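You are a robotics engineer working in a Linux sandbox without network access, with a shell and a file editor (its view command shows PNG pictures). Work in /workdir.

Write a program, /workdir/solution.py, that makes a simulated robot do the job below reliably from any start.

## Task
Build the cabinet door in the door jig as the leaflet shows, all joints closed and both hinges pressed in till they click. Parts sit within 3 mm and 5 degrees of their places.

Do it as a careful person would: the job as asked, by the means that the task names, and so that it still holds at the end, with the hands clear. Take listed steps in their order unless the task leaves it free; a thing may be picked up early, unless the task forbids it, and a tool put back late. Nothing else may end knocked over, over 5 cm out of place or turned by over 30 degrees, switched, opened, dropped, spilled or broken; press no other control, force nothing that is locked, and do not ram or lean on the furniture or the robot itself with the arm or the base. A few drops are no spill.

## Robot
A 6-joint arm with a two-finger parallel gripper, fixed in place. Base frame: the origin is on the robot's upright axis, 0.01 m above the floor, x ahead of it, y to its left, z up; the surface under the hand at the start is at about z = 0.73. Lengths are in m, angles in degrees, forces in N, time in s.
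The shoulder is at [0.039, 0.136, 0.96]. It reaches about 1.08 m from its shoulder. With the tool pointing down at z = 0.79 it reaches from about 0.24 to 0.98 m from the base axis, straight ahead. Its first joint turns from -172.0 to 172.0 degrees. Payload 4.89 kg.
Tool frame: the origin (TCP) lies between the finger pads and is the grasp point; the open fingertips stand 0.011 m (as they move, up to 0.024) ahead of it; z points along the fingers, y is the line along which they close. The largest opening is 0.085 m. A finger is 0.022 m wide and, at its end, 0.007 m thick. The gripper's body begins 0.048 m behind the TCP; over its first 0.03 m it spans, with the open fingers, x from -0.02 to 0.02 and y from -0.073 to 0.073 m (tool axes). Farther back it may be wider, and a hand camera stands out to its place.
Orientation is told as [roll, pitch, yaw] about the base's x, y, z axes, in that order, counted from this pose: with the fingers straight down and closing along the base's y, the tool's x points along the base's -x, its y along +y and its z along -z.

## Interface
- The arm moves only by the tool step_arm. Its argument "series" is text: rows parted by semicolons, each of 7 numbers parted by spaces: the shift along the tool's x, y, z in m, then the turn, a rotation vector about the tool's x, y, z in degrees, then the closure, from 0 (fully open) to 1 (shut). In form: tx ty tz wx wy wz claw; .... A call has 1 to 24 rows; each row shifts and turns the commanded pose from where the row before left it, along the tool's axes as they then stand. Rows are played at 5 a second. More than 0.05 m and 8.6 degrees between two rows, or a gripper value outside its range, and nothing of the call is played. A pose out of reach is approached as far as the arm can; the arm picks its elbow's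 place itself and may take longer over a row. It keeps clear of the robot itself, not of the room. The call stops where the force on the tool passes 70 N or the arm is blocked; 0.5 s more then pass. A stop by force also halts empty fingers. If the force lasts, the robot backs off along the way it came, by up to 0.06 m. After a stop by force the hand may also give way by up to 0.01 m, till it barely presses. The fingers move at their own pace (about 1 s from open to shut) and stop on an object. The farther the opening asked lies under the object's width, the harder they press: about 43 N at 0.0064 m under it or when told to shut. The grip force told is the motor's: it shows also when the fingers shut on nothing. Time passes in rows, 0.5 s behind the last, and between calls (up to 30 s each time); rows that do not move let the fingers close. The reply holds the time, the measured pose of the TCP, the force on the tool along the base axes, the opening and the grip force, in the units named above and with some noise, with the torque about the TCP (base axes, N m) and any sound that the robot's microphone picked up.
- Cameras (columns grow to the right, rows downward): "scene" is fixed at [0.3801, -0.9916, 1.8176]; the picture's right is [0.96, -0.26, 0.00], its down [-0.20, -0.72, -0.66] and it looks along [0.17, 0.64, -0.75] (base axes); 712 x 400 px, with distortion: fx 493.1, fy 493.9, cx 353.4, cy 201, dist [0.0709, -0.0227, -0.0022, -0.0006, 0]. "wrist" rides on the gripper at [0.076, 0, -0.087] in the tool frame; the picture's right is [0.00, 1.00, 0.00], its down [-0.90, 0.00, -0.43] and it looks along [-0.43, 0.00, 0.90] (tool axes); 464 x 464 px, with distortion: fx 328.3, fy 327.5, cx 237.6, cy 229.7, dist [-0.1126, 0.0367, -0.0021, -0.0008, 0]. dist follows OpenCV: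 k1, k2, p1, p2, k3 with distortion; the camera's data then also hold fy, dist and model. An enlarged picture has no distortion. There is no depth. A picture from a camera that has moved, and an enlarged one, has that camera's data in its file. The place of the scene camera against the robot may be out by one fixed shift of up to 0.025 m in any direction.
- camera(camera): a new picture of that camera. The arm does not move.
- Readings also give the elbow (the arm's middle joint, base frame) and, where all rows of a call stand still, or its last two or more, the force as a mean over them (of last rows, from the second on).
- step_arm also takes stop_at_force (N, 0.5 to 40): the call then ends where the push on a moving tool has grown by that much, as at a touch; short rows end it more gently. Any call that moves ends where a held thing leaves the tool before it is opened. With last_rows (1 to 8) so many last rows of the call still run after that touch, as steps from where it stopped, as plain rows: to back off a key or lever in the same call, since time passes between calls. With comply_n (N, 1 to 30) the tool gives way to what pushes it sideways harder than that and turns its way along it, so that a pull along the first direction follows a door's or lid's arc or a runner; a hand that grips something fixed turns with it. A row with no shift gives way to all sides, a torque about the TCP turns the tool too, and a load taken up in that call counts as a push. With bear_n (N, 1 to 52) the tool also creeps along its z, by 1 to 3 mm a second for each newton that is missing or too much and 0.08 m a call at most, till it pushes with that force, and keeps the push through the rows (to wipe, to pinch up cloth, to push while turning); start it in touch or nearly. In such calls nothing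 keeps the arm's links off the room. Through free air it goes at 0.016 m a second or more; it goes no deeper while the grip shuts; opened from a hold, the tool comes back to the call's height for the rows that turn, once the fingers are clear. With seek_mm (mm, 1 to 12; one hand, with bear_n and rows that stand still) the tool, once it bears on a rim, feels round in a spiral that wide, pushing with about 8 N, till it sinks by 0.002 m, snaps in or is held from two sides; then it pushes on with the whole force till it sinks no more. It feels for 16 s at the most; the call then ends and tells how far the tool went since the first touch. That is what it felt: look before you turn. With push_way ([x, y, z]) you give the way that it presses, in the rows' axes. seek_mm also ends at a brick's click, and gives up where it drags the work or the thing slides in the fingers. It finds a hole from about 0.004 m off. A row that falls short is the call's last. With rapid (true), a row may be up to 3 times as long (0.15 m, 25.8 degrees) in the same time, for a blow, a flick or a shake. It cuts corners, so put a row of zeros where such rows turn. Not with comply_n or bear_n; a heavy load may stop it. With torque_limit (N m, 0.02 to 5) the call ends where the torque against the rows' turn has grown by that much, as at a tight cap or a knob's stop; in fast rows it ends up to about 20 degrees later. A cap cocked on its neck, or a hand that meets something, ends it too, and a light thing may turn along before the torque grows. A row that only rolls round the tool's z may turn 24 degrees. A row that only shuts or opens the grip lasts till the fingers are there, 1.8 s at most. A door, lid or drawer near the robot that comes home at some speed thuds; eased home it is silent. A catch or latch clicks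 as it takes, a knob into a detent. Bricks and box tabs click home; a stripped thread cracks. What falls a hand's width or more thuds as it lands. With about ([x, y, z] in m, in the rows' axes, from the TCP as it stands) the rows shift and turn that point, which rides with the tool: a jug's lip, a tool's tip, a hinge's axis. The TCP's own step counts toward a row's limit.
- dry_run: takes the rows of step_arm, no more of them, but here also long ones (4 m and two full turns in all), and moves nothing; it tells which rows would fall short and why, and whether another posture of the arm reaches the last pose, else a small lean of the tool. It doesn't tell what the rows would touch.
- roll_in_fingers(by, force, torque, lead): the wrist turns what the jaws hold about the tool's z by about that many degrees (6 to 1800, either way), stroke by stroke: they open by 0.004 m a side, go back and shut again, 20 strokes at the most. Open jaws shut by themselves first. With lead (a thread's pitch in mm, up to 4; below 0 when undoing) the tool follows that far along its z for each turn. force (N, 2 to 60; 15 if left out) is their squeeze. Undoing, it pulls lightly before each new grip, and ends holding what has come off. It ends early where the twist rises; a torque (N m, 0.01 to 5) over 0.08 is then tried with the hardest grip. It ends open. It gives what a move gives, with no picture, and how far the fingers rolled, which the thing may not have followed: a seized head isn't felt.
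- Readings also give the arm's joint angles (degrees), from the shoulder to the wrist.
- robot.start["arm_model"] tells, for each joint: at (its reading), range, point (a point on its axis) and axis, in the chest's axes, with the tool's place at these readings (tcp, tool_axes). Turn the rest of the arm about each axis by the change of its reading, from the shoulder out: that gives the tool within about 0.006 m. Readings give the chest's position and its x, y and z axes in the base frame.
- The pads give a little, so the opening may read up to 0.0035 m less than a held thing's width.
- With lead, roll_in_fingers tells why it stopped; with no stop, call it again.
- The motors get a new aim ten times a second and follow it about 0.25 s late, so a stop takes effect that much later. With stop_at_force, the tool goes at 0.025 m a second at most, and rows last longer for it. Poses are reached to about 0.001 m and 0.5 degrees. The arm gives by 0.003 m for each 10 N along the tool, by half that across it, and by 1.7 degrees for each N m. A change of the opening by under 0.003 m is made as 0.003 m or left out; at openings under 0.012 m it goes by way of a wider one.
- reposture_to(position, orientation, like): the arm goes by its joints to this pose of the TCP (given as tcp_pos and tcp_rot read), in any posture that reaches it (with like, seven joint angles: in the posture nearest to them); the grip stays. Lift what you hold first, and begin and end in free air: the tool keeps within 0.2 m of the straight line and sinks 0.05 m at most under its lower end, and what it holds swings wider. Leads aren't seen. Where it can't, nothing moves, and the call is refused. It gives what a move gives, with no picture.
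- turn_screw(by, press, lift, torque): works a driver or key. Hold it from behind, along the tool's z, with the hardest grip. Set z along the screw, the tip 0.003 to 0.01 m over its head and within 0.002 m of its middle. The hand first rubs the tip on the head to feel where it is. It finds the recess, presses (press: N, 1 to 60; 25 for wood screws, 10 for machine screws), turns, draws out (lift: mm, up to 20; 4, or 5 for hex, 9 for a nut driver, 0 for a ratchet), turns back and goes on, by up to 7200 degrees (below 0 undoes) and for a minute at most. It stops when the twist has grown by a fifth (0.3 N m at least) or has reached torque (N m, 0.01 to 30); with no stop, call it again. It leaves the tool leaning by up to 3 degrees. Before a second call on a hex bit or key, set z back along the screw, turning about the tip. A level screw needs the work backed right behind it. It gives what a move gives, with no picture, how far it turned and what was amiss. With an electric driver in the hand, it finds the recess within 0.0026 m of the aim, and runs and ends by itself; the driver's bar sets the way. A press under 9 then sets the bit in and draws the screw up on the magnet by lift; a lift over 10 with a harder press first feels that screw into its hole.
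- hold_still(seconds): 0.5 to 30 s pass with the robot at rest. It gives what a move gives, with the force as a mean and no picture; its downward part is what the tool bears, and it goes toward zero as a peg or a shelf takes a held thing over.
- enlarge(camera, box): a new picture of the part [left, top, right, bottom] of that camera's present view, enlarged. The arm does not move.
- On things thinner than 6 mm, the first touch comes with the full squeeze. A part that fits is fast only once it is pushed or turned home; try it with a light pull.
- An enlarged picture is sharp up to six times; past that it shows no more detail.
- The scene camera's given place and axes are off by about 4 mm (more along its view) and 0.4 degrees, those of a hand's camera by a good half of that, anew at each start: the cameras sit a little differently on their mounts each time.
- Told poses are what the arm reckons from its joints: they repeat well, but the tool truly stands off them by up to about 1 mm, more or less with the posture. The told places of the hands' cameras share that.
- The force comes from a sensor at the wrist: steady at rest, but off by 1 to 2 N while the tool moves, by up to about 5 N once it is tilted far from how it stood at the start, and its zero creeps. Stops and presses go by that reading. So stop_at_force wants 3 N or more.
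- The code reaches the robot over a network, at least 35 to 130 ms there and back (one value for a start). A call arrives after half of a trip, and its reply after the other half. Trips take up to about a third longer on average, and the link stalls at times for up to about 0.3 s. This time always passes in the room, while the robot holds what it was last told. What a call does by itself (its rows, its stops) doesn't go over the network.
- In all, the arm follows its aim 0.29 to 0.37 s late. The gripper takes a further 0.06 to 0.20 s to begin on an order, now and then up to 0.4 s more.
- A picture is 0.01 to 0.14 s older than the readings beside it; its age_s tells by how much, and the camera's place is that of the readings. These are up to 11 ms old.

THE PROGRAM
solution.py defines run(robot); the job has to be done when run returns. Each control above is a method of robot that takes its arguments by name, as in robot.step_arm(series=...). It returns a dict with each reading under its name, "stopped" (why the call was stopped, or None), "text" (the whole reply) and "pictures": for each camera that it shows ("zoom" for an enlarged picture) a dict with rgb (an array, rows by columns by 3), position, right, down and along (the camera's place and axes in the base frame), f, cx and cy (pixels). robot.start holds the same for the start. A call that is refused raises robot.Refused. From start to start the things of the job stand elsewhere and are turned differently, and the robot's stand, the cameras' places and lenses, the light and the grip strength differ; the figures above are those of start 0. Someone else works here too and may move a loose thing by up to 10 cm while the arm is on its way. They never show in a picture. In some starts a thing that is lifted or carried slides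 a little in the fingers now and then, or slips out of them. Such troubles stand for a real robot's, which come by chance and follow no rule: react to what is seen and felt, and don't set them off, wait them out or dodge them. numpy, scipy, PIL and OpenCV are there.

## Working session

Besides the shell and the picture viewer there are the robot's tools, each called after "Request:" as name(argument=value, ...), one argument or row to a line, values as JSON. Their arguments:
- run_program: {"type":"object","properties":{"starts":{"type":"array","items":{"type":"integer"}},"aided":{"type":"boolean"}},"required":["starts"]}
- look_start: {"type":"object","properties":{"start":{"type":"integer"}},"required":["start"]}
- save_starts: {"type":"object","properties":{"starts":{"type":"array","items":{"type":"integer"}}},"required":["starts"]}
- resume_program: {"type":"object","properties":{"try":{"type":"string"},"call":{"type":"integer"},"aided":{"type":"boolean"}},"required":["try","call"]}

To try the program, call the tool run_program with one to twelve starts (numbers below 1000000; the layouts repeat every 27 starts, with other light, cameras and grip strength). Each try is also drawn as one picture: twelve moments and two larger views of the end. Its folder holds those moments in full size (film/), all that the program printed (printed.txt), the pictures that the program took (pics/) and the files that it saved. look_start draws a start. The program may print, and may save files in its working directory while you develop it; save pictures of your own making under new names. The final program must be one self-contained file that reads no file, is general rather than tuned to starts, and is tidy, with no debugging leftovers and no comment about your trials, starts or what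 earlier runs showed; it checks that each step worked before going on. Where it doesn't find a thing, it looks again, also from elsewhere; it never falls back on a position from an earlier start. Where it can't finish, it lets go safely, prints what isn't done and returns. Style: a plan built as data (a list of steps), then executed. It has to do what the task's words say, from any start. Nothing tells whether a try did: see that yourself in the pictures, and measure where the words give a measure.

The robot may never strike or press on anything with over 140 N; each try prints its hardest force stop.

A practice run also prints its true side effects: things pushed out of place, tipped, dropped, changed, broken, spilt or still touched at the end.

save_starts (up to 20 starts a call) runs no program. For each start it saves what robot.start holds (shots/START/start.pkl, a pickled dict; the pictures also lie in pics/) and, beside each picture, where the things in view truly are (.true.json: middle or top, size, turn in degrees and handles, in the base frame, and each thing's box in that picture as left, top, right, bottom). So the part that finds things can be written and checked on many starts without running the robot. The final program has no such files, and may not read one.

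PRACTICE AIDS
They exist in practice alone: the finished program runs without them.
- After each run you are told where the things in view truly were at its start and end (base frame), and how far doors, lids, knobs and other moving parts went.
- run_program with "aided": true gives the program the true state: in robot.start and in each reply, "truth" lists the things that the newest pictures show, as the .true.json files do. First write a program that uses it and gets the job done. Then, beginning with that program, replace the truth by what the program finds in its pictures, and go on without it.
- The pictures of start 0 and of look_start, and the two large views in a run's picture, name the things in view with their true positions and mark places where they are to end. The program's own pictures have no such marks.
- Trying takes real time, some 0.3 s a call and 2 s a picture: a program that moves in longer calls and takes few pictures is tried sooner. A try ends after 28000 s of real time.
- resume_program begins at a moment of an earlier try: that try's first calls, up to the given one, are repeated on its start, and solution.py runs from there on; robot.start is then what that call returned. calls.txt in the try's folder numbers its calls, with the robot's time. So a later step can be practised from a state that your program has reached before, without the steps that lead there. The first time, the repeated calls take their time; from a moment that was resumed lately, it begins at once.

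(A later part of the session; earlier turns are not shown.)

View /workdir/t/a.png

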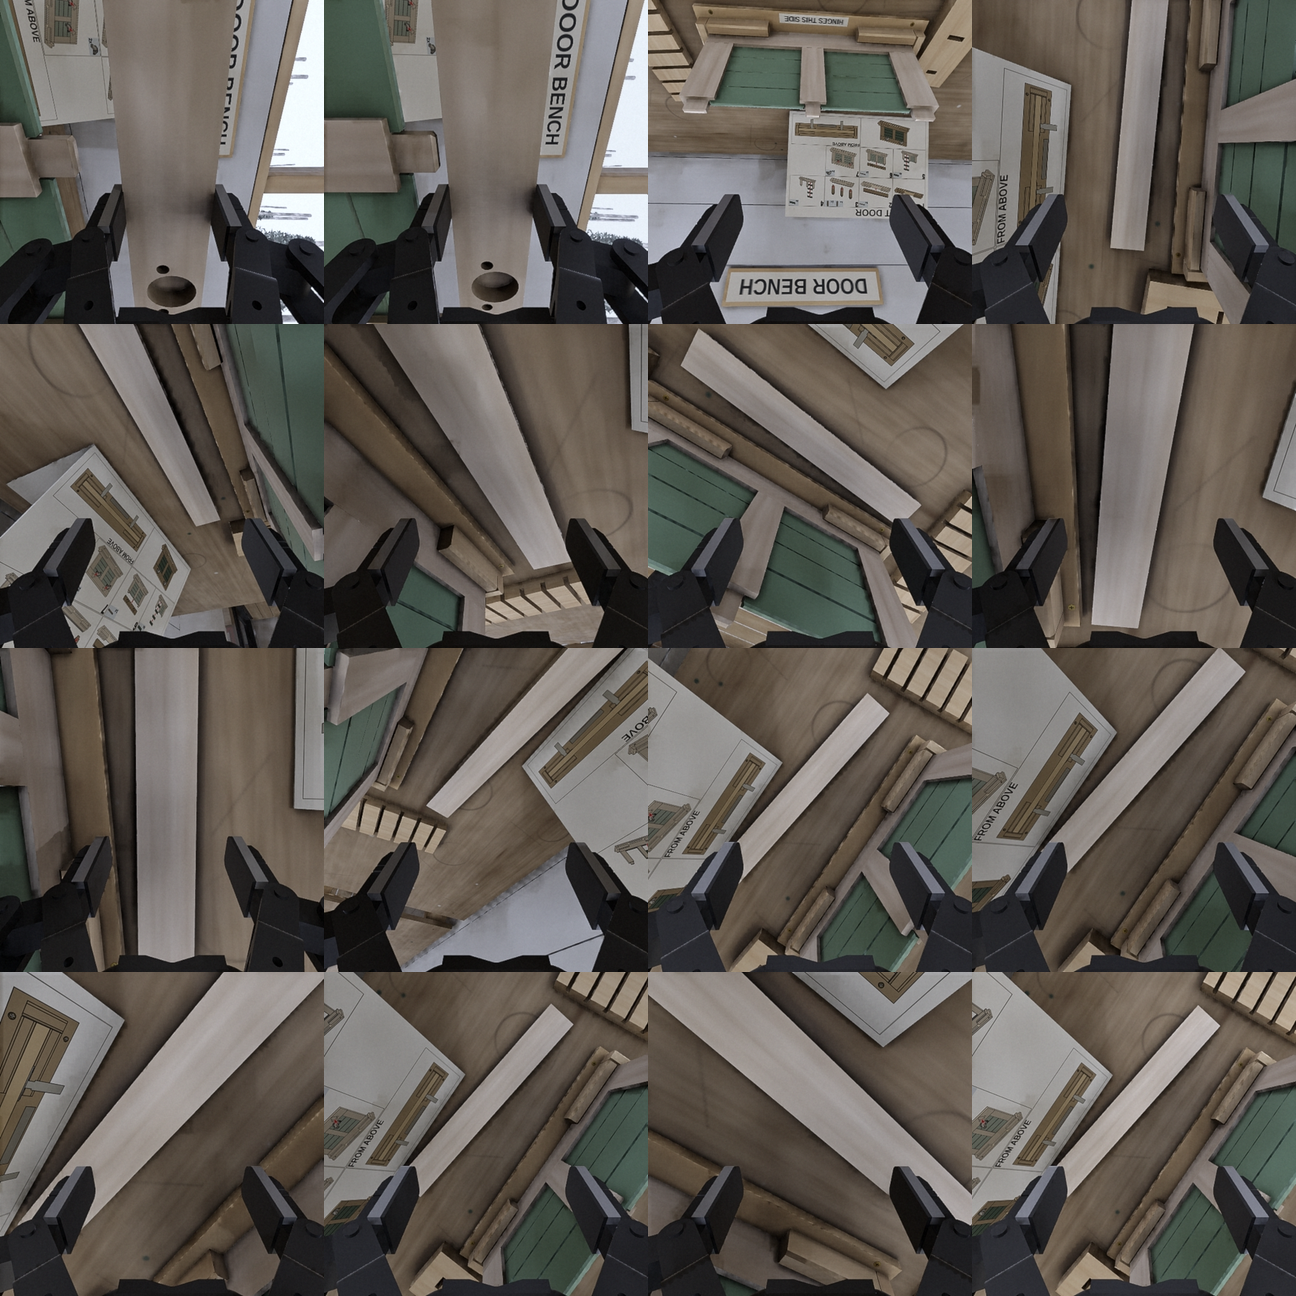

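```bash
cd /workdir && cat src/k_build.py
```

```text
# ---------------------------------------------------------------- building

HOVER = 5
FAIR_COST = 6
DOOR_GIVE = shift(y=0.036) @ turn(X, -7)
LEANS = np.arange(-3.6, 3.7, 0.2)


class Builder(Worker):
    """Puts the parts into their seats."""

    def __init__(self, robot):
        super().__init__(robot)
        self.target, self.times_trued = None, 0

    def seated(self, name):
        return next((thing for thing in self.things if thing.seat is SEATS[name]), None)

    # ---- fetching

    def coast(self, seat, grip_tool, gap, room):
        """How far (mm) before the seat the hand has to stop with this grip, or None if that is too far."""
        place, way = self.jig.pose @ seat.pose, self.jig.pose[:3, :3] @ seat.way
        for left in (*np.arange(0, seat.coast, 4), seat.coast):
            last = moved(place, -way * left * MM) @ grip_tool
            beyond = moved(last, way * (4 if left < seat.coast else 0) * MM)
            if room.passes([beyond, last @ shift(z=-0.025), last @ shift(z=-0.05)], gap + 5 * MM, None, 1 * MM):
                return left
        return None

    def into(self, seat, thing):
        """The goal_for of best_hold for a seat. Grips that keep the joint out of the camera's sight cost more."""
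        place, way = self.jig.pose @ seat.pose, self.jig.pose[:3, :3] @ seat.way
        joint = apply(self.jig.pose, np.mean(list(seat.joints.values()), 0) * MM)
        room = self.room(without=[thing])

        def goal_for(grip):
            hovers = [moved(place, -way * (seat.stroke + out) * MM) @ grip.tool for out in (HOVER, 25)]
            if not room.passes(hovers, grip.width, None, 2 * MM):
                return None
            if seat.shape is HINGE and self.arm.kinematics.angles(place @ DOOR_GIVE @ grip.tool, 2) is None:
                return None
            if (left := self.coast(seat, grip.tool, grip.width, room)) is None:
                return None
            sight = unit(apply(inv(hovers[0] @ CAMERA), joint))[1]
            if seat.shape in (PLAIN_STILE, HINGE_STILE, HINGE):
                blind = grip.tool[:3, 0] @ grip.tool[:3, 3] > 0.01
            else:
                blind = ramp(sight, 0.3, 0.5) + ramp(-sight, 0.45, 0.6)
            return self.strain(hovers[0]) + 3 * blind + left / 100, place

        return remembered(goal_for)

    def goals(self, thing):
        """The goal_for of each empty seat that the thing fits, and of the detours to it."""
        seats = [seat for seat in SEATS.values() if seat.shape is thing.shape and not self.seated(seat.name)]
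        return [self.into(seat, thing) for seat in seats[:2] + DETOURS.get(thing.shape, [])]

    def asides(self, thing, limit=np.inf):
        """The goal_for for laying the thing where it can be taken on at a cost under the limit.

        With no limit, two more follow, each for laying it where the one before can take it.
        """
        goals, places = self.goals(thing), self.free_places(thing)
        for _ in range(1 if limit < np.inf else 3):
            holds = [[self.best_hold(thing, goal_for, place, limit=2 * FAIR_COST) for goal_for in goals]
                     for place in places]
            rated = [(np.mean([hold.cost if hold else 2 * FAIR_COST for hold in row]), place)
                     for row, place in zip(holds, places) if any(row)]
            goals = [self.onto(thing, sorted((pair for pair in rated if pair[0] < limit), key=lambda pair: pair[0]))]
            yield goals[0]

    def move_aside(self, thing, limit=np.inf, waiting=()):
        """(part, hold) for laying the thing aside, or for first laying aside what hinders that; or None."""
        hindering = self.covering(thing.shape, thing.pose, but=thing)
        if not set(hindering) - set(waiting) and self.laid_aside.count(thing) < 6 and self.best_hold(thing):
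            for goal_for in self.asides(thing, limit):
                if hold := self.best_hold(thing, goal_for):
                    return thing, hold
        gaps = {other: box_gap(boxes_of(thing), boxes_of(other))
                for other in self.strays(*SMALL_PARTS) if other is not thing}
        for other in hindering + [other for other in sorted(gaps, key=gaps.get) if gaps[other] < 0.02]:
            if other not in waiting and (move := self.move_aside(other, waiting=(thing, *waiting))):
                return move
        return None

    def door_gap(self, part):
        return box_gap(boxes_of(part), boxes((DOOR.solids, self.jig.pose)), 0.1)

    def cramped(self, part, limit):
        """Whether the part lies where the door will stand, or taking it past the door will cost over the limit."""
        def cost(*extra):
            hold = self.best_hold(part, extra=extra)
            return hold.cost if hold else np.inf

        gap, later = self.door_gap(part), cost(Thing(DOOR, self.jig.pose))
        shut_in = later == np.inf and apply(inv(self.jig.pose), part.middle)[1] > 0
        return gap < 0 or shut_in or later >= limit and (gap < 0.1 or later > cost() + 3)

    def best_part(self, seat):
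        """(part, hold) for the seat. Parts in the door's way go first, then stray slats, then the far ones."""
        def rank(choice):
            part, hold = choice
            stray = part.shape is SLAT and part not in self.racked()
            distance = np.linalg.norm(part.middle[:2]) if part in self.racked() else 0
            return self.door_gap(part) >= 0, not stray, hold.cost - 200 * distance

        holds = [(part, self.best_hold(part, self.into(seat, part))) for part in self.loose(seat.shape)
                 if not self.covering(part.shape, part.pose, but=part)]
        return min((choice for choice in holds if choice[1]), key=rank, default=(None, None))

    def drag_free(self, thing):
        """A drag toward where the thing can be taken for its seat or to be laid aside, or None."""
        if self.laid_aside.count(thing) > 12:
            return None
        goals = self.goals(thing) + list(self.asides(thing))
        return self.best_drag(thing, lambda grip: any(goal_for(grip) for goal_for in goals) and (0, None))

    def make_room(self, seat, but):
        """(part, hold or drag) for clearing the room that the door and the slat block need, or None."""
        for part in sorted(self.strays(*SMALL_PARTS), key=lambda part: -part.middle[2]):
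            in_the_way = self.door_gap(part) < 0 or self.behind_rack(part)
            if part is not but and (in_the_way or part.shape is not seat.shape and self.cramped(part, 3)):
                if move := self.move_aside(part):
                    return move
                trapped = in_the_way or part.shape in (SLAT, HINGE) and self.cramped(part, FAIR_COST)
                if trapped and self.laid_aside.count(part) < 4 and (drag := self.drag_free(part)):
                    return part, drag
        return None

    def next_move(self, seat):
        """(part, hold or drag, the seat it goes to or None) for the next thing to do toward filling the seat."""
        choices = ((*self.best_part(target), target) for target in [seat, *DETOURS.get(seat.shape, ())])
        part, hold, target = next((choice for choice in choices if choice[1]), (None, None, None))
        if move := self.make_room(seat, but=part):
            return *move, None
        cost = hold.cost if hold else np.inf
        for other in self.strays(seat.shape) if cost > FAIR_COST else ():
            if move := self.move_aside(other, cost - 1.5):
                return *move, None
        if hold:
            return part, hold, target
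        for part in self.strays(seat.shape):
            for other in self.covering(part.shape, part.pose, but=part) + [part]:
                if drag := self.drag_free(other):
                    return other, drag, None
        return self.loose(seat.shape)[0], None, None

    def fetch(self, seat):
        """Take a part for the seat, after laying aside what is in the way or lies awkwardly."""
        seen, rack_placed = [], seat.shape is not SLAT
        for _ in range(30):
            thing, means, self.target = self.next_move(seat)
            if not rack_placed and (means is None or thing in self.racked()):
                self.slide_rack()
                seen, rack_placed = [], True
                continue
            if thing not in seen:
                self.refresh(thing)
                seen.append(thing)
                continue
            if means is None:
                self.refute(thing, "cannot be gripped as it lies")
            if isinstance(means, Drag):
                self.drag(thing, means)
            else:
                self.take(thing, means)
                if self.target:
                    return
                self.put_down(means.goal)
            self.laid_aside.append(thing)
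            seen.clear()
        raise Setback(f"no {seat.shape.name} came to lie handy")

    # ---- lining up

    def aim_for(self, seat):
        """Where the seat is now, by the parts that receive it."""
        frames = [self.seated(name).pose @ inv(SEATS[name].pose) for name in seat.joints]
        if len(frames) == 1:
            return frames[0] @ seat.pose
        drawn = np.array(list(seat.joints.values())) * MM
        errors = np.array([apply(inv(self.jig.pose) @ T, point) for T, point in zip(frames, drawn)]) - drawn
        slant = np.polyfit(drawn[:, 0], errors[:, 1], 1)[0]
        errors[:, 1] -= slant * (drawn[:, 0] - seat.pose[0, 3])
        return self.jig.pose @ shift(*(errors.min(0) + errors.max(0)) / 2) @ seat.pose @ turn(Z, np.degrees(slant))

    def sight_door(self, views):
        """Fit the frame built so far, and set the fixed camera's view right against the hand camera's.

        Returns what turns true poses into those that the arm reckons in this posture.
        """
        built = [thing for thing in self.things if thing.seat and thing.shape not in (SLAT, HINGE)]
        leeway = {thing: spread((0.7, 0.45, 0.2), 0.12) for thing in built} | {self.jig: FIXED}

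        def lean_by(degrees):
            for thing in self.things:
                if thing.seat and thing is not self.jig:
                    thing.pose = self.jig.pose @ turn(X, degrees) @ thing.seat.pose
            return sum(self.eye.support(thing, views, self.things) for thing in built if thing.shape is HINGE_STILE)

        lean_by(max(LEANS, key=lean_by) if self.seated("hinge stile") else 0)
        off = self.eye.fit(built, views, self.things, FINE, leeway, sway=spread(0.6, 0.1))
        camera, side = self.eye.camera(views[0]), views[-1]
        reckoned = camera @ inv(off[views[0].stand]) @ inv(camera)
        side.told = reckoned @ side.told @ off[SIDE_STAND]
        return reckoned

    def line_up(self, seat, nudge):
        """Bring the held part just before its seat, seeing it with the parts that receive it. Returns its goal."""
        thing, arm = self.held, self.arm
        way = self.jig.pose[:3, :3] @ seat.way
        drawn = np.array(list(seat.joints.values())) * MM
        tips = apply(inv(seat.pose), drawn + seat.way * seat.stroke * MM)
        tolerance = (0.8 if seat.shape is SLAT else 0.45) * MM
        for attempt in range(5):
            joints = [apply(self.jig.pose, point + block(50, 24, 40).corners) for point in drawn]
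            views = self.snap(*self.bands(), *joints) + [self.side_view(np.vstack([self.held_corners(), *joints]))]
            place = self.sight_door(views) @ self.aim_for(seat) @ nudge
            self.sight_held(views)
            if seat.shape is END_RAIL and self.eye.groove_true(thing, views, self.things) < -0.5:
                self.put_back()
                self.note_groove(thing, -thing.groove_seen - 1)
                raise Setback("the rail was held with its groove outward")
            hover = moved(place, -way * (seat.stroke + HOVER) * MM)
            miss = apply(hover, tips) - apply(thing.place(arm.at), tips)
            aside = np.linalg.norm(np.cross(miss, way), axis=1).max()
            if aside < tolerance * (1 + attempt / 3) and np.abs(miss @ way).max() < 1.5 * MM:
                break
            arm.settle(hover @ inv(thing.pose), apply(thing.pose, tips), way, 0.7 * tolerance)
            self.check_hold()
        return place

    # ---- joining

    def lower(self, seat, nudge):
        """Try to slide the held part down into its seat. True if it may be let go."""
        thing, arm = self.held, self.arm
        place = self.line_up(seat, nudge)
        start, force, torque = arm.aim, arm.force, arm.torque
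        coast = self.coast(seat, inv(thing.pose), self.grip.width, self.room())
        coast = seat.coast if coast is None else coast

        def left():
            return (thing.place(arm.at)[2, 3] - place[2, 3]) / MM

        length = left() - coast + (0 if coast else 4)
        entry = min(length, HOVER + 6)
        landing = 0 if coast else 8
        arm.feed(-Z, [(entry, 1.5), (length - entry - landing, 4), (landing, 1.5)], 4 if seat.coast else 8)
        arm.wait()
        self.check_hold()
        hangs_free = np.linalg.norm(arm.force - force) < 3 and np.linalg.norm(arm.torque - torque) < 0.2
        if left() < max(coast + 2, 4.5) and (hangs_free or not coast):
            return True
        arm.go(start, 6 * MM, rest=2)
        return False

    def press(self, seat, nudge):
        """Try to push the held hinge into its bore till it clicks, following the door as it leans back."""
        thing, arm, way = self.held, self.arm, self.jig.pose[:3, 1]
        tip = shift(y=seat.stroke * MM)
        lead = nudge @ shift(z=0.4 * MM) @ tip @ turn(X, -3.5) @ inv(tip)
        place = self.line_up(seat, lead)
        start, force, arm.heard = arm.aim, arm.force, ""

        def push():
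            return (force - arm.force) @ way

        def advance(length):
            gone = ((arm.aim @ thing.pose)[:3, 3] - (start @ thing.pose)[:3, 3]) @ way + length * MM
            arm.go(moved(start @ thing.pose @ turn(X, -0.11 * push()), way * gone) @ inv(thing.pose), 2 * MM)

        arm.feed(way, [(42, 1.5)], 5)
        if (thing.place(arm.at)[:3, 3] - place[:3, 3]) @ way > 10 * MM:
            for _ in range(24):
                if "snap" in arm.heard or push() > 48 or arm.gap < 2 * MM:
                    break
                advance(3)
        for _ in range(20):
            if push() < 1.5:
                break
            advance(-np.clip(push() / 2, 2.5, 6))
        self.check_hold()
        if "snap" in arm.heard:
            upright = self.jig.pose @ seat.pose
            upright[2, 3] = (place @ inv(lead))[2, 3]
            arm.go(upright @ inv(thing.pose), 2 * MM, rest=2, stop_at_force=8)
            return True
        arm.go(start, 3 * MM, rest=2)
        return False

    def install(self, name):
        """Fetch a part for this seat, join it and see that it sits there."""
        seat = SEATS[name]
        if not self.seated(name):
            if self.held and not self.target:
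                self.put_down(self.taken_from)
            if not self.held:
                self.fetch(seat)
            thing, target, way = self.held, self.target, self.jig.pose[:3, :3] @ seat.way
            self.travel(moved(self.jig.pose @ target.pose, -way * (target.stroke + 25) * MM) @ inv(thing.pose))
            join = self.press if seat.shape is HINGE else self.lower
            if not any(join(target, nudge) for nudge in nudges(seat)):
                self.put_back()
                for rail, closing in itertools.product(map(self.seated, seat.joints), (X, Y)):
                    if rail.shape in (END_RAIL, CENTER_RAIL):
                        self.true_up(rail, closing)
                raise Setback(f"the {name} would not go in")
            self.let_go(5 * MM if abs(self.arm.at[2, 1]) > 0.7 else 12 * MM)
            thing.pose = self.jig.pose @ target.pose
            if target is not seat:
                raise Setback(f"the {name} was set down to be gripped anew")
            thing.seat = seat
        self.inspect(self.seated(name))

    def put_back(self):
        """Put the held part down where it came from; a slat is laid flat on free bench."""
        if thing := self.held:
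            places = self.free_places(thing) if thing.shape is SLAT else []
            ending = self.onto(thing, [(0, place) for place in places])(self.grip)
            self.put_down(ending[1] if ending else self.taken_from)

    # ---- checking

    def door_views(self, thing, seat, side=-Y):
        """Views of both cameras on a part of the door, with the frame round it."""
        views = self.look_at(thing, 1, max(0.22, 1.6 * thing.shape.radius), [self.jig.pose[:3, :3] @ side])
        joints = apply(self.jig.pose, np.array(list(seat.joints.values())) * MM)
        return views + [self.side_view(np.vstack([thing.corners, joints]))]

    def sight_joined(self, thing, seat, side):
        """Whether the part is seen in its seat; and if not, where it is seen on its way there, or None."""
        views, scene = self.door_views(thing, seat, side), self.others(thing)
        home, way = self.sight_door(views) @ self.aim_for(seat), self.jig.pose[:3, :3] @ seat.way
        trials = [Thing(thing.shape, moved(home, -short * MM * way)) for short in np.arange(0, seat.stroke + 4, 4)]
        if thing.shape is SLAT:
            judge, least, lead = self.eye.topmost, 0.45, 0.3
        else:
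            judge, least, lead = self.eye.joint_support, 0.47 if thing.shape is HINGE else 0.53, 0.1
            for trial in trials:
                self.eye.fit([trial], views, scene, FINE, {trial: spread(1.5, 1)})
        merits = {trial: judge(trial, views, scene) for trial in trials}
        close = [trial for trial in trials if mismatch(thing.shape, trial.pose, home) < 3.5 * MM]
        at_home = max(map(merits.get, close), default=0)
        best = max(trials, key=merits.get)
        return at_home > max(least, merits[best] - lead), best.pose if merits[best] > least else None

    def inspect(self, thing):
        """See that the part sits in its seat. One that stands short of it counts as loose again."""
        seat, thing.seat, self.target, places = thing.seat, None, None, []
        for side in (-Y, X - Y, -X - Y):
            at_home, place = self.sight_joined(thing, seat, unit(side))
            if at_home:
                thing.seat = seat
                return
            places += [] if place is None else [place]
        if not places:
            self.lose(thing, "is not in its seat")
        thing.pose = places[0]
        raise Setback(f"the {seat.name} has to be set in anew")

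    def true_up(self, part, closing):
        """Stand a rail or the whole door upright between the fingers, closing along an axis, and press it down."""
        arm, part.pose = self.arm, self.jig.pose @ part.seat.pose
        top = part.shape.corners[part.shape.corners[:, 2] > part.shape.corners[:, 2].max() - 10 * MM]
        size = np.array([*np.ptp(top[:, :2], axis=0), np.ptp(part.shape.corners[:, 2])]) / MM
        room = self.room([part])
        grips = pinches(np.zeros(3), size, closing, -Z, {0: 0}, either_way({0: 0, 20: 0}), {14: 0})
        ways = [(grip, [part.pose @ grip.tool @ shift(z=-back) for back in (0, 0.05)]) for grip in grips]
        grip = next((grip for grip, way in ways if room.passes(way, grip.width + 0.03, None, MM)), None)
        if grip is None:
            raise Setback(f"the hand cannot get at the top of the {part.seat.name}")
        tool, arm.opening = part.pose @ grip.tool, grip.width + 0.03
        self.travel(tool @ shift(z=-0.05))
        arm.go(tool, 4 * MM, rest=1, stop_at_force=10)
        for opening in (grip.width + 0.02, grip.width + 0.011, grip.width + 0.006, 0):
            arm.set_opening(opening)
        arm.feed(-Z, [(15, 1.5)], 20)
        arm.wait()
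        arm.go(moved(arm.aim, 0.3 * MM * max(arm.force[2], 0) * Z), 2 * MM, rest=2)
        for spare in (3, 7, 20):
            arm.set_opening(grip.width + spare * MM)
        arm.go(tool @ shift(z=-0.05), 0.01)

    def check_door(self):
        """See that the door stands upright with its joints closed; its top tells."""
        stile = self.seated("hinge stile")
        views = self.door_views(stile, stile.seat)
        reckoned = self.sight_door(views)
        seen = Thing(HINGE_STILE, reckoned @ stile.pose)
        self.eye.fit([seen], views, self.others(stile), COARSE[3:] + FINE, {seen: spread(3, 1)})
        off = mismatch(HINGE_STILE, seen.pose, reckoned @ self.jig.pose @ stile.seat.pose)
        if off > min(2 + self.times_trued, 4) * MM:
            self.times_trued += 1
            self.true_up(stile, Y)
            raise Setback(f"the top of the door stood {off / MM:.1f} mm out and was trued up")

    # ---- setbacks

    def recover(self):
        """Get into a state from which a step can be tried again."""
        self.arm.wait(3)
        self.check_hold()
        if self.last_seen is None:
            return
        seat = self.target and SEATS[self.target.name]
        if seat and np.linalg.norm((self.last_seen - apply(self.jig.pose @ seat.pose, seat.shape.middle))[:2]) < 0.012:
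            fallen_in = Thing(seat.shape, self.jig.pose @ seat.pose)
            fallen_in.seat, self.last_seen = seat, None
            self.things.append(fallen_in)
        else:
            self.find_again()


def nudges(seat):
    """Small changes of the aim, in the part's frame, to try one after the other."""
    across = np.cross(seat.way, X)
    steps = [1.5 * across, -1.5 * across, 2 * X, -2 * X, 3 * across, -3 * across]
    if seat.shape is PLAIN_STILE:
        steps = [2 * X, -2 * X, 4 * X, -4 * X, *steps[:2]]
    turns = [turn(Z, angle) for angle in {HINGE_STILE: (0.6, -0.6), SLAT: (1.5, -1.5)}.get(seat.shape, ())]
    return [np.eye(4), np.eye(4), *turns, *[shift(*step * MM) for step in steps]]
```

```bash
cd /workdir && cat src/h_bench.py
```

```text
# ---------------------------------------------------------------- the bench

COARSE = (8, 7, 6, 5, 4, 3, 2.5, 2, 1.5)
FINE = (3, 2.5, 2, 1.5, 1, 0.8, 0.6, 0.5)
FIXED = spread(1e-4, 1e-5)
STANDING = spread((10, 10, 0.4), (0.1, 0.1, 6))
PARTS = PLAIN_STILE, HINGE_STILE, END_RAIL, CENTER_RAIL, SLAT, HINGE
FURNITURE = JIG, RAIL_BLOCK, SLAT_BLOCK, SLAT_ROW
SIDE_STAND = -1
BENCH_AREA = (0.33, -0.9), (1.25, 0.72)
WORK_SPACE = block(300, 1150, 2)
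# Where the hand camera looks to cover the bench: x, y, and the tool's yaw and pitch.
SWEEP = ([(0.62, y, 0, 8) for y in (0.34, 0.08, -0.18, -0.44)]
         + [(0.83, y, 0, -6) for y in (-0.44, -0.18, 0.08, 0.34)]
         + [(0.7, y, 75, -4) for y in (0.38, 0.16, -0.06, -0.3)]
         + [(0.72, y, -85, -4) for y in (-0.5, -0.26, -0.02, 0.22)]
         + [(0.72, y, -160, -4) for y in (0.1, -0.14)])
# Each search: the shapes, how many guesses to try, the kinds of posture and perhaps a range of yaws.
FIRST_SEARCHES = [*[([shape], 5, [usual_poses]) for shape in (HINGE_STILE, PLAIN_STILE, JIG, RAIL_BLOCK)],
                  ([LEAFLET], 16, [usual_poses], (-135, -45)),
                  ([HINGE_STILE, PLAIN_STILE], 10, [lying_poses]),
                  ([END_RAIL, CENTER_RAIL], 10, [lying_poses]),
                  ([HINGE], 20, [lying_poses])]
SEARCHES_AFTER_A_FALL = [([shape], 16, [resting_poses, lying_poses, fallen_poses]) for shape in PARTS]


def bench_colour(views):
    return np.median(np.vstack([view.rgb[view.clear][::7] for view in views]), axis=0)


def believable(shape):
    """The likeness from which a thing counts as seen."""
    return {HINGE: 0.42, SLAT: 0.42, SLAT_ROW: 0.35, JIG: 0.3, LEAFLET: 0.15}.get(shape, 0.5)


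def gazing(point, distance, yaw, pitch):
    """The tool pose that has the point amid the part of the picture that the fingers leave free."""
    camera = tool_down(yaw, pitch) @ CAMERA
    ray = unit(camera[:3, 2] - 0.2 * camera[:3, 1])
    return pose(camera[:3, :3], point - distance * ray) @ inv(CAMERA)


class Bench:
    """What stands where, and the looking and travelling that keep this knowledge fresh."""

    def __init__(self, robot):
        self.robot, self.arm, self.eye = robot, Arm(robot), Eye()
        self.things, self.refuted, self.false_leads, self.level = [], [], 0, 0.8
        self.side_camera = camera_pose(robot.start["pictures"]["scene"])
        self.tint = self.side_tint = self.jig = self.area = self.grip = self.last_seen = None
        self.stands = itertools.count()

    def all(self, *shapes):
        return [thing for thing in self.things if thing.shape in shapes]

    def loose(self, *shapes):
        return [thing for thing in self.all(*shapes) if thing.seat is None]

    def others(self, thing):
        return [other for other in self.things if other is not thing]

    @property
    def held(self):
        return next((thing for thing in self.things if thing.held), None)

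    def room(self, without=(), extra=()):
        things = [thing for thing in self.things if not thing.held and thing not in without]
        return Room(self.arm.kinematics, self.level, things + list(extra))

    def overhang(self, points):
        """How far these points stand out of the area that is known to be bench."""
        return (points[:, :2] @ self.area[:, :2].T + self.area[:, 2]).max()

    def check_hold(self):
        if "left the tool" in self.arm.reading["text"]:
            self.arm.wait(4)
        if self.held and self.arm.gap < self.grip.width * 0.6 - 1.5 * MM:
            self.lose(self.held, "slipped out of the fingers")

    def risk(self, poses):
        """Grows with the chance that the held part, falling on this way, would end off the bench or behind the jig."""
        track = np.array([apply(T, self.held.middle) for T in poses])
        bounce = 0.015 + 0.4 * np.abs(track[:, 2] - self.level)
        edge = np.array([self.overhang(point[None]) for point in track]) - 0.06
        along, behind, _ = apply(inv(self.jig.pose), track).T
        over_jig = ramp(behind / bounce, -1, 1) * ramp(np.abs(along), 0.4, 0.2)
        return np.sum(bounce + np.exp(edge / bounce) + 0.4 * over_jig)

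    def travel(self, goal):
        """Go to a tool pose by a free way: a short one, or with a part in the hand one of little risk."""
        arm, thing = self.arm, self.held
        load, cost, count = (boxes_of(thing), self.risk, 10) if thing else (None, len, 1)
        ways = self.room().routes(arm.aim, goal, arm.gap, load, cost, count)
        if not ways:
            raise Setback("there is no free way for the arm")
        way = ways[0]
        if thing:
            way = min(ways, key=self.risk)
            way = [between(arm.aim, way[0], 0.35), *way[:-1], between([arm.aim, *way][-2], goal, 0.65), goal]
        arrived = arm.play(way, rest=2)
        self.check_hold()
        if not arrived:
            raise Setback(f"the arm was stopped on its way ({arm.reading['stopped']})")

    def stand_clear(self):
        self.travel(moved(tool_down(), (0.42, 0.15, 1.15)))

    # ---- pictures

    def frame(self, name, camera, points, border):
        """The box of a camera's picture that holds these points, with a border of some pixels."""
        lens = self.robot.start["pictures"][name]
        size = np.array(lens["rgb"].shape[1::-1])
        local = apply(inv(camera), points)
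        flat = np.clip(local[:, :2] / np.maximum(local[:, 2:], 0.02), -0.56 * size / lens["f"], 0.56 * size / lens["f"])
        square = (flat ** 2).sum(1, keepdims=True)
        stretch = 1 + lens["dist"][0] * square + lens["dist"][1] * square ** 2
        pixels = lens["f"] * flat * stretch + (lens["cx"], lens["cy"])
        half = size * np.clip(((np.ptp(pixels, axis=0) / 2 + border) / size).max(), 1 / 12, 1 / 2)
        middle = np.clip((pixels.min(0) + pixels.max(0)) / 2, half, size - half)
        return [int(v) for v in (*(middle - half), *(middle + half))]

    def snap(self, *subjects):
        """Views of the hand camera: the whole picture, and one enlarged on each set of points that it shows."""
        def view_of(box):
            view = HandView(self.robot.enlarge(camera="wrist", box=box)["pictures"]["zoom"], stand, self.arm.gap)
            if self.tint is not None:
                view.develop(self.tint)
            return view

        stand, side = next(self.stands), len(self.robot.start["pictures"]["wrist"]["rgb"])
        whole = view_of([0, 0, side, side])
        camera = self.eye.camera(whole)
        frames = [self.frame("wrist", camera, points, 14) for points in subjects
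                  if np.abs(whole.project(apply(inv(camera), points.mean(0))) - whole.centre).max() < side / 2]
        return [whole] + [view_of(box) for box in frames if box[2] - box[0] < 0.82 * side]

    def side_view(self, points):
        """A view of the fixed camera, enlarged on these points."""
        arm, box = self.arm, self.frame("scene", self.side_camera, points, 14)
        view = SideView(self.robot.enlarge(camera="scene", box=box)["pictures"]["zoom"], SIDE_STAND, arm.gap,
                        self.side_camera, arm.at, arm.kinematics.balls(arm.angles))
        if self.side_tint is None:
            self.side_tint = bench_colour([view])
        view.develop(self.side_tint)
        return view

    def sweep(self, turned=0):
        """Views of the whole bench from high above."""
        self.arm.opening = OPEN
        views = []
        for x, y, yaw, pitch in SWEEP:
            tool = gazing((x, y, 0.74), 0.43, yaw + turned, pitch)
            if self.room().clearance(tool, OPEN) > 0.01:
                self.travel(tool)
                views += self.snap()
        return views

    def stands_for(self, thing, count, distance, sides=()):
        """Tool poses that show the thing from well apart, if possible also from the given sides."""
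        room, options = self.room(), []
        marks = apply(thing.pose, evenly(thing.shape.skin, 30))
        others = [(inv(other.pose), other) for other in self.things
                  if other is not thing and np.linalg.norm(other.middle - thing.middle) < other.shape.radius + distance]
        for yaw, pitch in itertools.product(range(-150, 151, 30), (22, 5, -15, -32)[:3 + bool(len(sides))]):
            for reach in (distance, distance + 0.08, distance + 0.16):
                tool = gazing(thing.middle, reach, yaw, pitch)
                eye = (tool @ CAMERA)[:3, 3]
                ray = unit(thing.middle - eye)
                if room.clearance(tool, OPEN) > 0.02:
                    hidden = np.zeros(len(marks), bool)
                    for back, other in others:
                        hidden |= other.shape.hides(apply(back, eye), apply(back, marks))
                    drawback = 2 * hidden.mean() + 2 * (reach - distance)
                    options.append((tool, ray, drawback, self.arm.kinematics.angles(tool)))
                    break
        chosen, rays, q = [], [], self.arm.angles
        for side in [*sides, *[np.zeros(3)] * count][:min(count, len(options))]:
            def cost(option):
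                parted = min([np.linalg.norm(option[1] - ray) for ray in rays], default=0)
                return option[2] + 2 * option[1] @ side - 2 * min(parted, 0.75) + np.abs(option[3] - q).max() / 250
            tool, ray, _, q = options.pop(min(range(len(options)), key=lambda i: cost(options[i])))
            chosen.append(tool)
            rays.append(ray)
        return chosen

    def look_at(self, thing, count=2, distance=0.25, sides=(), enlarged=True):
        stands, views = self.stands_for(thing, count, distance, sides), []
        while stands:
            turns = [np.abs(self.arm.kinematics.angles(tool) - self.arm.angles).max() for tool in stands]
            self.travel(stands.pop(int(np.argmin(turns))))
            if self.arm.gap < OPEN - 2 * MM:
                self.arm.set_opening(OPEN)
            views += self.snap(*[thing.corners] * enlarged)
        return views

    # ---- finding

    def showing(self, thing, views, scene, least=0.15, most=8):
        """Those views that show the thing best, and at least this share of it."""
        def shown(view):
            share = self.eye.unhidden(view, thing, marks, scene).mean()
            return (share > least) * share / np.linalg.norm(self.eye.camera(view)[:3, 3] - thing.middle)

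        marks = evenly(thing.shape.skin, 40)
        shares = [shown(view) for view in views]
        return [views[i] for i in np.argsort(shares)[::-1][:most] if shares[i] > 0]

    def sunk(self, thing, instead):
        """How deep the thing would lie in others or in the bench; an end that juts out over its edge may dip."""
        room, lowest = self.room(without=[instead, *self.all(LEAFLET)]), thing.corners[[thing.corners[:, 2].argmin()]]
        depth = -box_gap(boxes_of(thing), room.all)
        if self.area is not None and self.overhang(lowest) > 0:
            return max(min(depth, 0), -box_gap(boxes_of(thing), room.things))
        return depth

    def fitted(self, shape, place, views, reaches=COARSE, instead=None, leeway=spread(10, 6)):
        """A thing fitted from this pose, and its likeness.

        That fades inside another thing. It counts less in mid-air, and for a hinge stile that hides its cups.
        """
        thing, scene = Thing(shape, place), self.others(instead)
        views, wanted = self.showing(thing, views, scene), np.clip(len(views), 1, 3)
        self.eye.fit([thing], views, scene, reaches, {thing: STANDING if shape in FURNITURE else leeway})
        sunk = self.sunk(thing, instead)
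        doubled = any(other.shape is shape and mismatch(shape, other.pose, thing.pose) < 5 * MM for other in scene)
        outside = ramp(sunk - overlap_allowed(shape), 5 * MM, 0)
        if doubled or not outside:
            return thing, 0.0
        afloat = sunk < -4 * MM and shape in PARTS
        blank = shape is HINGE_STILE and thing.pose[2, 1] > 0.5
        credit = outside * min(1, len(views) / wanted) * 0.75 ** afloat * 0.8 ** blank
        return thing, self.eye.likeness(thing, views, scene) * credit

    def polished(self, thing, likeness, views, instead=None):
        """A part's doubtful fit, or a clearly better one that starts with the part rolled about its length."""
        shape = thing.shape
        if shape not in PARTS or not 0.25 < likeness < 0.72:
            return thing, likeness
        long = np.eye(3)[np.ptp(shape.corners, axis=0).argmax()]
        rolled = [self.fitted(shape, thing.pose @ turn(long, angle), views, COARSE + FINE[4:], instead)
                  for angle in (12, -12, 24, -24)]
        best = max(rolled, key=lambda pair: pair[1])
        return best if best[1] > likeness + 0.08 else (thing, likeness)

    def likeliest(self, evidence, views, shapes, count, postures, yaws=(0, 360)):
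        """The thing of these shapes that the views bear out best, or None. Poses once refuted count less."""
        def merit(pair):
            thing, likeness = pair
            return likeness * 0.8 ** sum(shape is thing.shape and mismatch(shape, place, thing.pose) < 8 * MM
                                         for shape, place in self.refuted)

        tried = [self.fitted(shape, T, views) for shape in shapes if shape in self.missing()
                 for poses_of in postures for T in evidence.guesses(shape, count, poses_of(shape), yaws)]
        best = max((self.polished(*pair, views) for pair in sorted(tried, key=merit)[-3:]), key=merit, default=None)
        return best[0] if best and merit(best) > believable(best[0].shape) else None

    def evidence(self, views, patch):
        evidence = Evidence(self.eye, views, *patch, self.level)
        for thing in self.things:
            if thing.seat is None or thing.shape is PLAIN_STILE:
                evidence.erase(thing)
        return evidence

    def find_level(self, views):
        """The bench's height and, roughly, the camera's seat, from the hinge stile that lies flat on the bench."""
        postures = [shift(z=lift) @ resting_poses(HINGE_STILE)[0] for lift in np.arange(0, 0.07, Evidence.LAYER)]
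        tried = []
        for place in Evidence(self.eye, views, *BENCH_AREA, 0.705, 17).guesses(HINGE_STILE, 4, postures):
            for end_for_end in (0, 180):
                eye, stile = Eye(), Thing(HINGE_STILE, place @ turn(Y, end_for_end))
                eye.fit([stile], views, [], (12, 12, 10) + COARSE, {stile: spread(10, (0.3, 6, 0.3))}, learn_mount=True)
                tried.append((eye.likeness(stile, views, []), eye, stile))
        likeness, eye, stile = max(tried, key=lambda item: item[0], default=(0, None, None))
        if likeness < believable(HINGE_STILE):
            raise Setback("the bench was not found")
        self.eye, self.level = eye, stile.middle[2] - 9.5 * MM

    def missing(self):
        shapes = [shape for shape, count in KIT.items() if len(self.all(shape)) < count]
        return shapes + [SLAT_ROW] * (SLAT_BLOCK in shapes)

    def add_rack(self, row, views):
        """Add the slat block and its slats. The row found may be out by a slot: its end slats tell."""
        def ends_seen(place):
            return min(self.fitted(SLAT, place @ RACK_SLOTS[i], views, COARSE[3:])[1] for i in (0, -1))

        place = max((row.pose @ shift(y=slots * 36 * MM) for slots in (0, 1, -1)), key=ends_seen)
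        self.things += [Thing(SLAT_BLOCK, place)] + [Thing(SLAT, place @ slot) for slot in RACK_SLOTS]

    def find_missing(self, views, patch=BENCH_AREA):
        """Add what the views show of the things not found yet. Returns the names of needed ones still missing."""
        evidence = self.evidence(views, patch)
        if row := self.likeliest(evidence, views, [SLAT_ROW], 8, [resting_poses]):
            self.add_rack(row, views)
        for search in SEARCHES_AFTER_A_FALL if self.jig else FIRST_SEARCHES + SEARCHES_AFTER_A_FALL:
            while thing := self.likeliest(evidence, views, *search):
                self.things.append(thing)
                evidence.erase(thing)
        return [shape.name for shape in self.missing() if shape not in (LEAFLET, RAIL_BLOCK, SLAT_ROW)]

    def forget_moved(self, views):
        """Forget the loose things that the views ought to show and do not."""
        for thing in self.loose(*PARTS, RAIL_BLOCK):
            if len(self.showing(thing, views, self.others(thing), least=0.6)) > 1:
                if self.fitted(thing.shape, thing.pose, views, FINE, instead=thing)[1] < 0.5 * believable(thing.shape):
                    self.things.remove(thing)

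    def lose(self, thing, why):
        """Strike a part off, to be looked for again about where it was."""
        self.things.remove(thing)
        self.last_seen = apply(thing.place(self.arm.at), thing.shape.middle)
        raise Setback(f"the {thing.shape.name} {why}")

    def refute(self, thing, why):
        """Lose a part, and trust its pose less from now on."""
        self.refuted.append((thing.shape, thing.pose))
        self.false_leads += 1
        self.lose(thing, why)

    def find_again(self):
        """Look for lost parts: round where one was last seen, unless that keeps misleading, then all over."""
        spot = Thing(HINGE, shift(*self.last_seen[:2], self.level + 0.02))
        near = spot.middle[:2] - 0.2, spot.middle[:2] + 0.2
        looks = [lambda: self.look_at(spot, 5, 0.36, enlarged=False), self.sweep, lambda: self.sweep(turned=35)]
        for look in looks[max(0, self.false_leads - 1) % len(looks):]:
            views = look()
            self.find_missing(views)
            self.forget_moved(views)
            missing = self.find_missing(views) and self.find_missing(views, near)
            if not missing:
                self.last_seen = None
                return
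        raise GiveUp("not found again: " + ", ".join(missing))

    def orient_jig(self, views):
        """Turn the jig's frame so that its label, which marks the hinge side, lies toward -Y."""
        strip = np.array([(x, y, 0) for x in range(-62, 63, 4) for y in (-40, -28)]) * MM

        def whiteness(T):
            shares = [np.zeros(5)]
            for view in views:
                pixels = view.project(apply(inv(self.eye.camera(view)) @ T, strip))
                shares.append(sample(view.colours, pixels[None])[0, view.shows(pixels), GREY])
            return np.concatenate(shares).mean()

        self.jig.pose = max((self.jig.pose, self.jig.pose @ turn(Z, 180)), key=whiteness)

    def calibrate(self, views):
        """Learn the camera's seat and the bench's height from the large things, seen from all round."""
        large = self.all(JIG, PLAIN_STILE, HINGE_STILE, RAIL_BLOCK, END_RAIL, CENTER_RAIL)
        self.eye.fit(large, views, self.things, FINE, learn_mount=True)
        feet = [2 * thing.middle[2] - np.sort(thing.corners[:, 2])[-4:].mean()
                for thing in self.all(PLAIN_STILE, HINGE_STILE, RAIL_BLOCK)]
        self.level = float(np.median(feet))
        self.jig.pose = shift(*self.jig.pose[:2, 3], self.level + 12 * MM) @ turn(Z, heading(self.jig.pose[:3, 0]))
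        self.eye.fit([self.jig], views, self.things, FINE, {self.jig: spread((2, 2, 0.05), (0.01, 0.01, 1))})
        slats = self.all(SLAT)
        self.eye.fit(slats, views, self.things, COARSE[3:], {slat: spread((4, 1, 1), 0.3) for slat in slats})

    def calibrate_side(self):
        """Learn where the fixed camera truly stands, from the things that the hand camera has found."""
        marks = self.all(JIG, PLAIN_STILE, HINGE_STILE, RAIL_BLOCK, END_RAIL, CENTER_RAIL) + self.all(SLAT)[::3]
        fixed = dict.fromkeys(marks, FIXED)

        def tried(camera, views, reaches):
            for view in views:
                view.told = camera
            camera = camera @ self.eye.fit(marks, views, self.things, reaches, fixed, sway=spread(12, 0.4))[SIDE_STAND]
            for view in views:
                view.told = camera
            return np.mean([self.eye.support(mark, views, self.things) for mark in marks]), camera

        def searched(views, step, count, reaches):
            offsets = itertools.product(step * (np.arange(count) - count // 2), repeat=2)
            results = [tried(self.side_camera @ shift(x, y), views, reaches) for x, y in offsets]
            return max(results, key=lambda pair: pair[0])[1]

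        subjects = [JIG, HINGE_STILE], [JIG], [HINGE_STILE, PLAIN_STILE], [SLAT], [RAIL_BLOCK, CENTER_RAIL]
        wide, *close = [self.side_view(np.vstack([thing.corners for thing in self.all(*shapes)]))
                        for shapes in subjects]
        self.side_camera = searched([wide], 15 * MM, 5, (12, 10, 8, 6, 4, 3))
        self.side_camera = searched(close, 6 * MM, 5, COARSE[1:7])
        self.side_camera = searched(close, 0, 1, FINE)

    def identify(self, views):
        self.tint = bench_colour(views)
        for view in views:
            view.develop(self.tint)
        self.find_level(views)
        return self.find_missing(views)

    def survey(self):
        """Find the jig and every part."""
        self.things, self.level = [], 0.8
        views = self.sweep()
        if self.identify(views):
            views += self.sweep(turned=35)
            if missing := self.find_missing(views):
                raise Setback("not found: " + ", ".join(missing))
        self.jig, = self.all(JIG)
        self.jig.seat = SEATS["jig"]
        along = self.jig.pose[:3, 0]
        ends = [apply(self.jig.pose, block((end * 70, end * 220), (-110, 45), (0, 30)).corners) for end in (1, -1)]
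        stands = self.stands_for(self.jig, 3, 0.34, (along, -along))
        for tool in sorted(stands, key=lambda T: -self.arm.kinematics.angles(T)[5]):
            self.travel(tool)
            views += self.snap(*ends)
        self.orient_jig(views)
        self.calibrate(views)
        self.stand_clear()
        self.calibrate_side()
        corners = np.vstack([thing.corners for thing in self.things] + [self.jig.middle + WORK_SPACE.corners])
        self.area = ConvexHull(corners[corners[:, 2] < self.level + 0.03, :2]).equations
```

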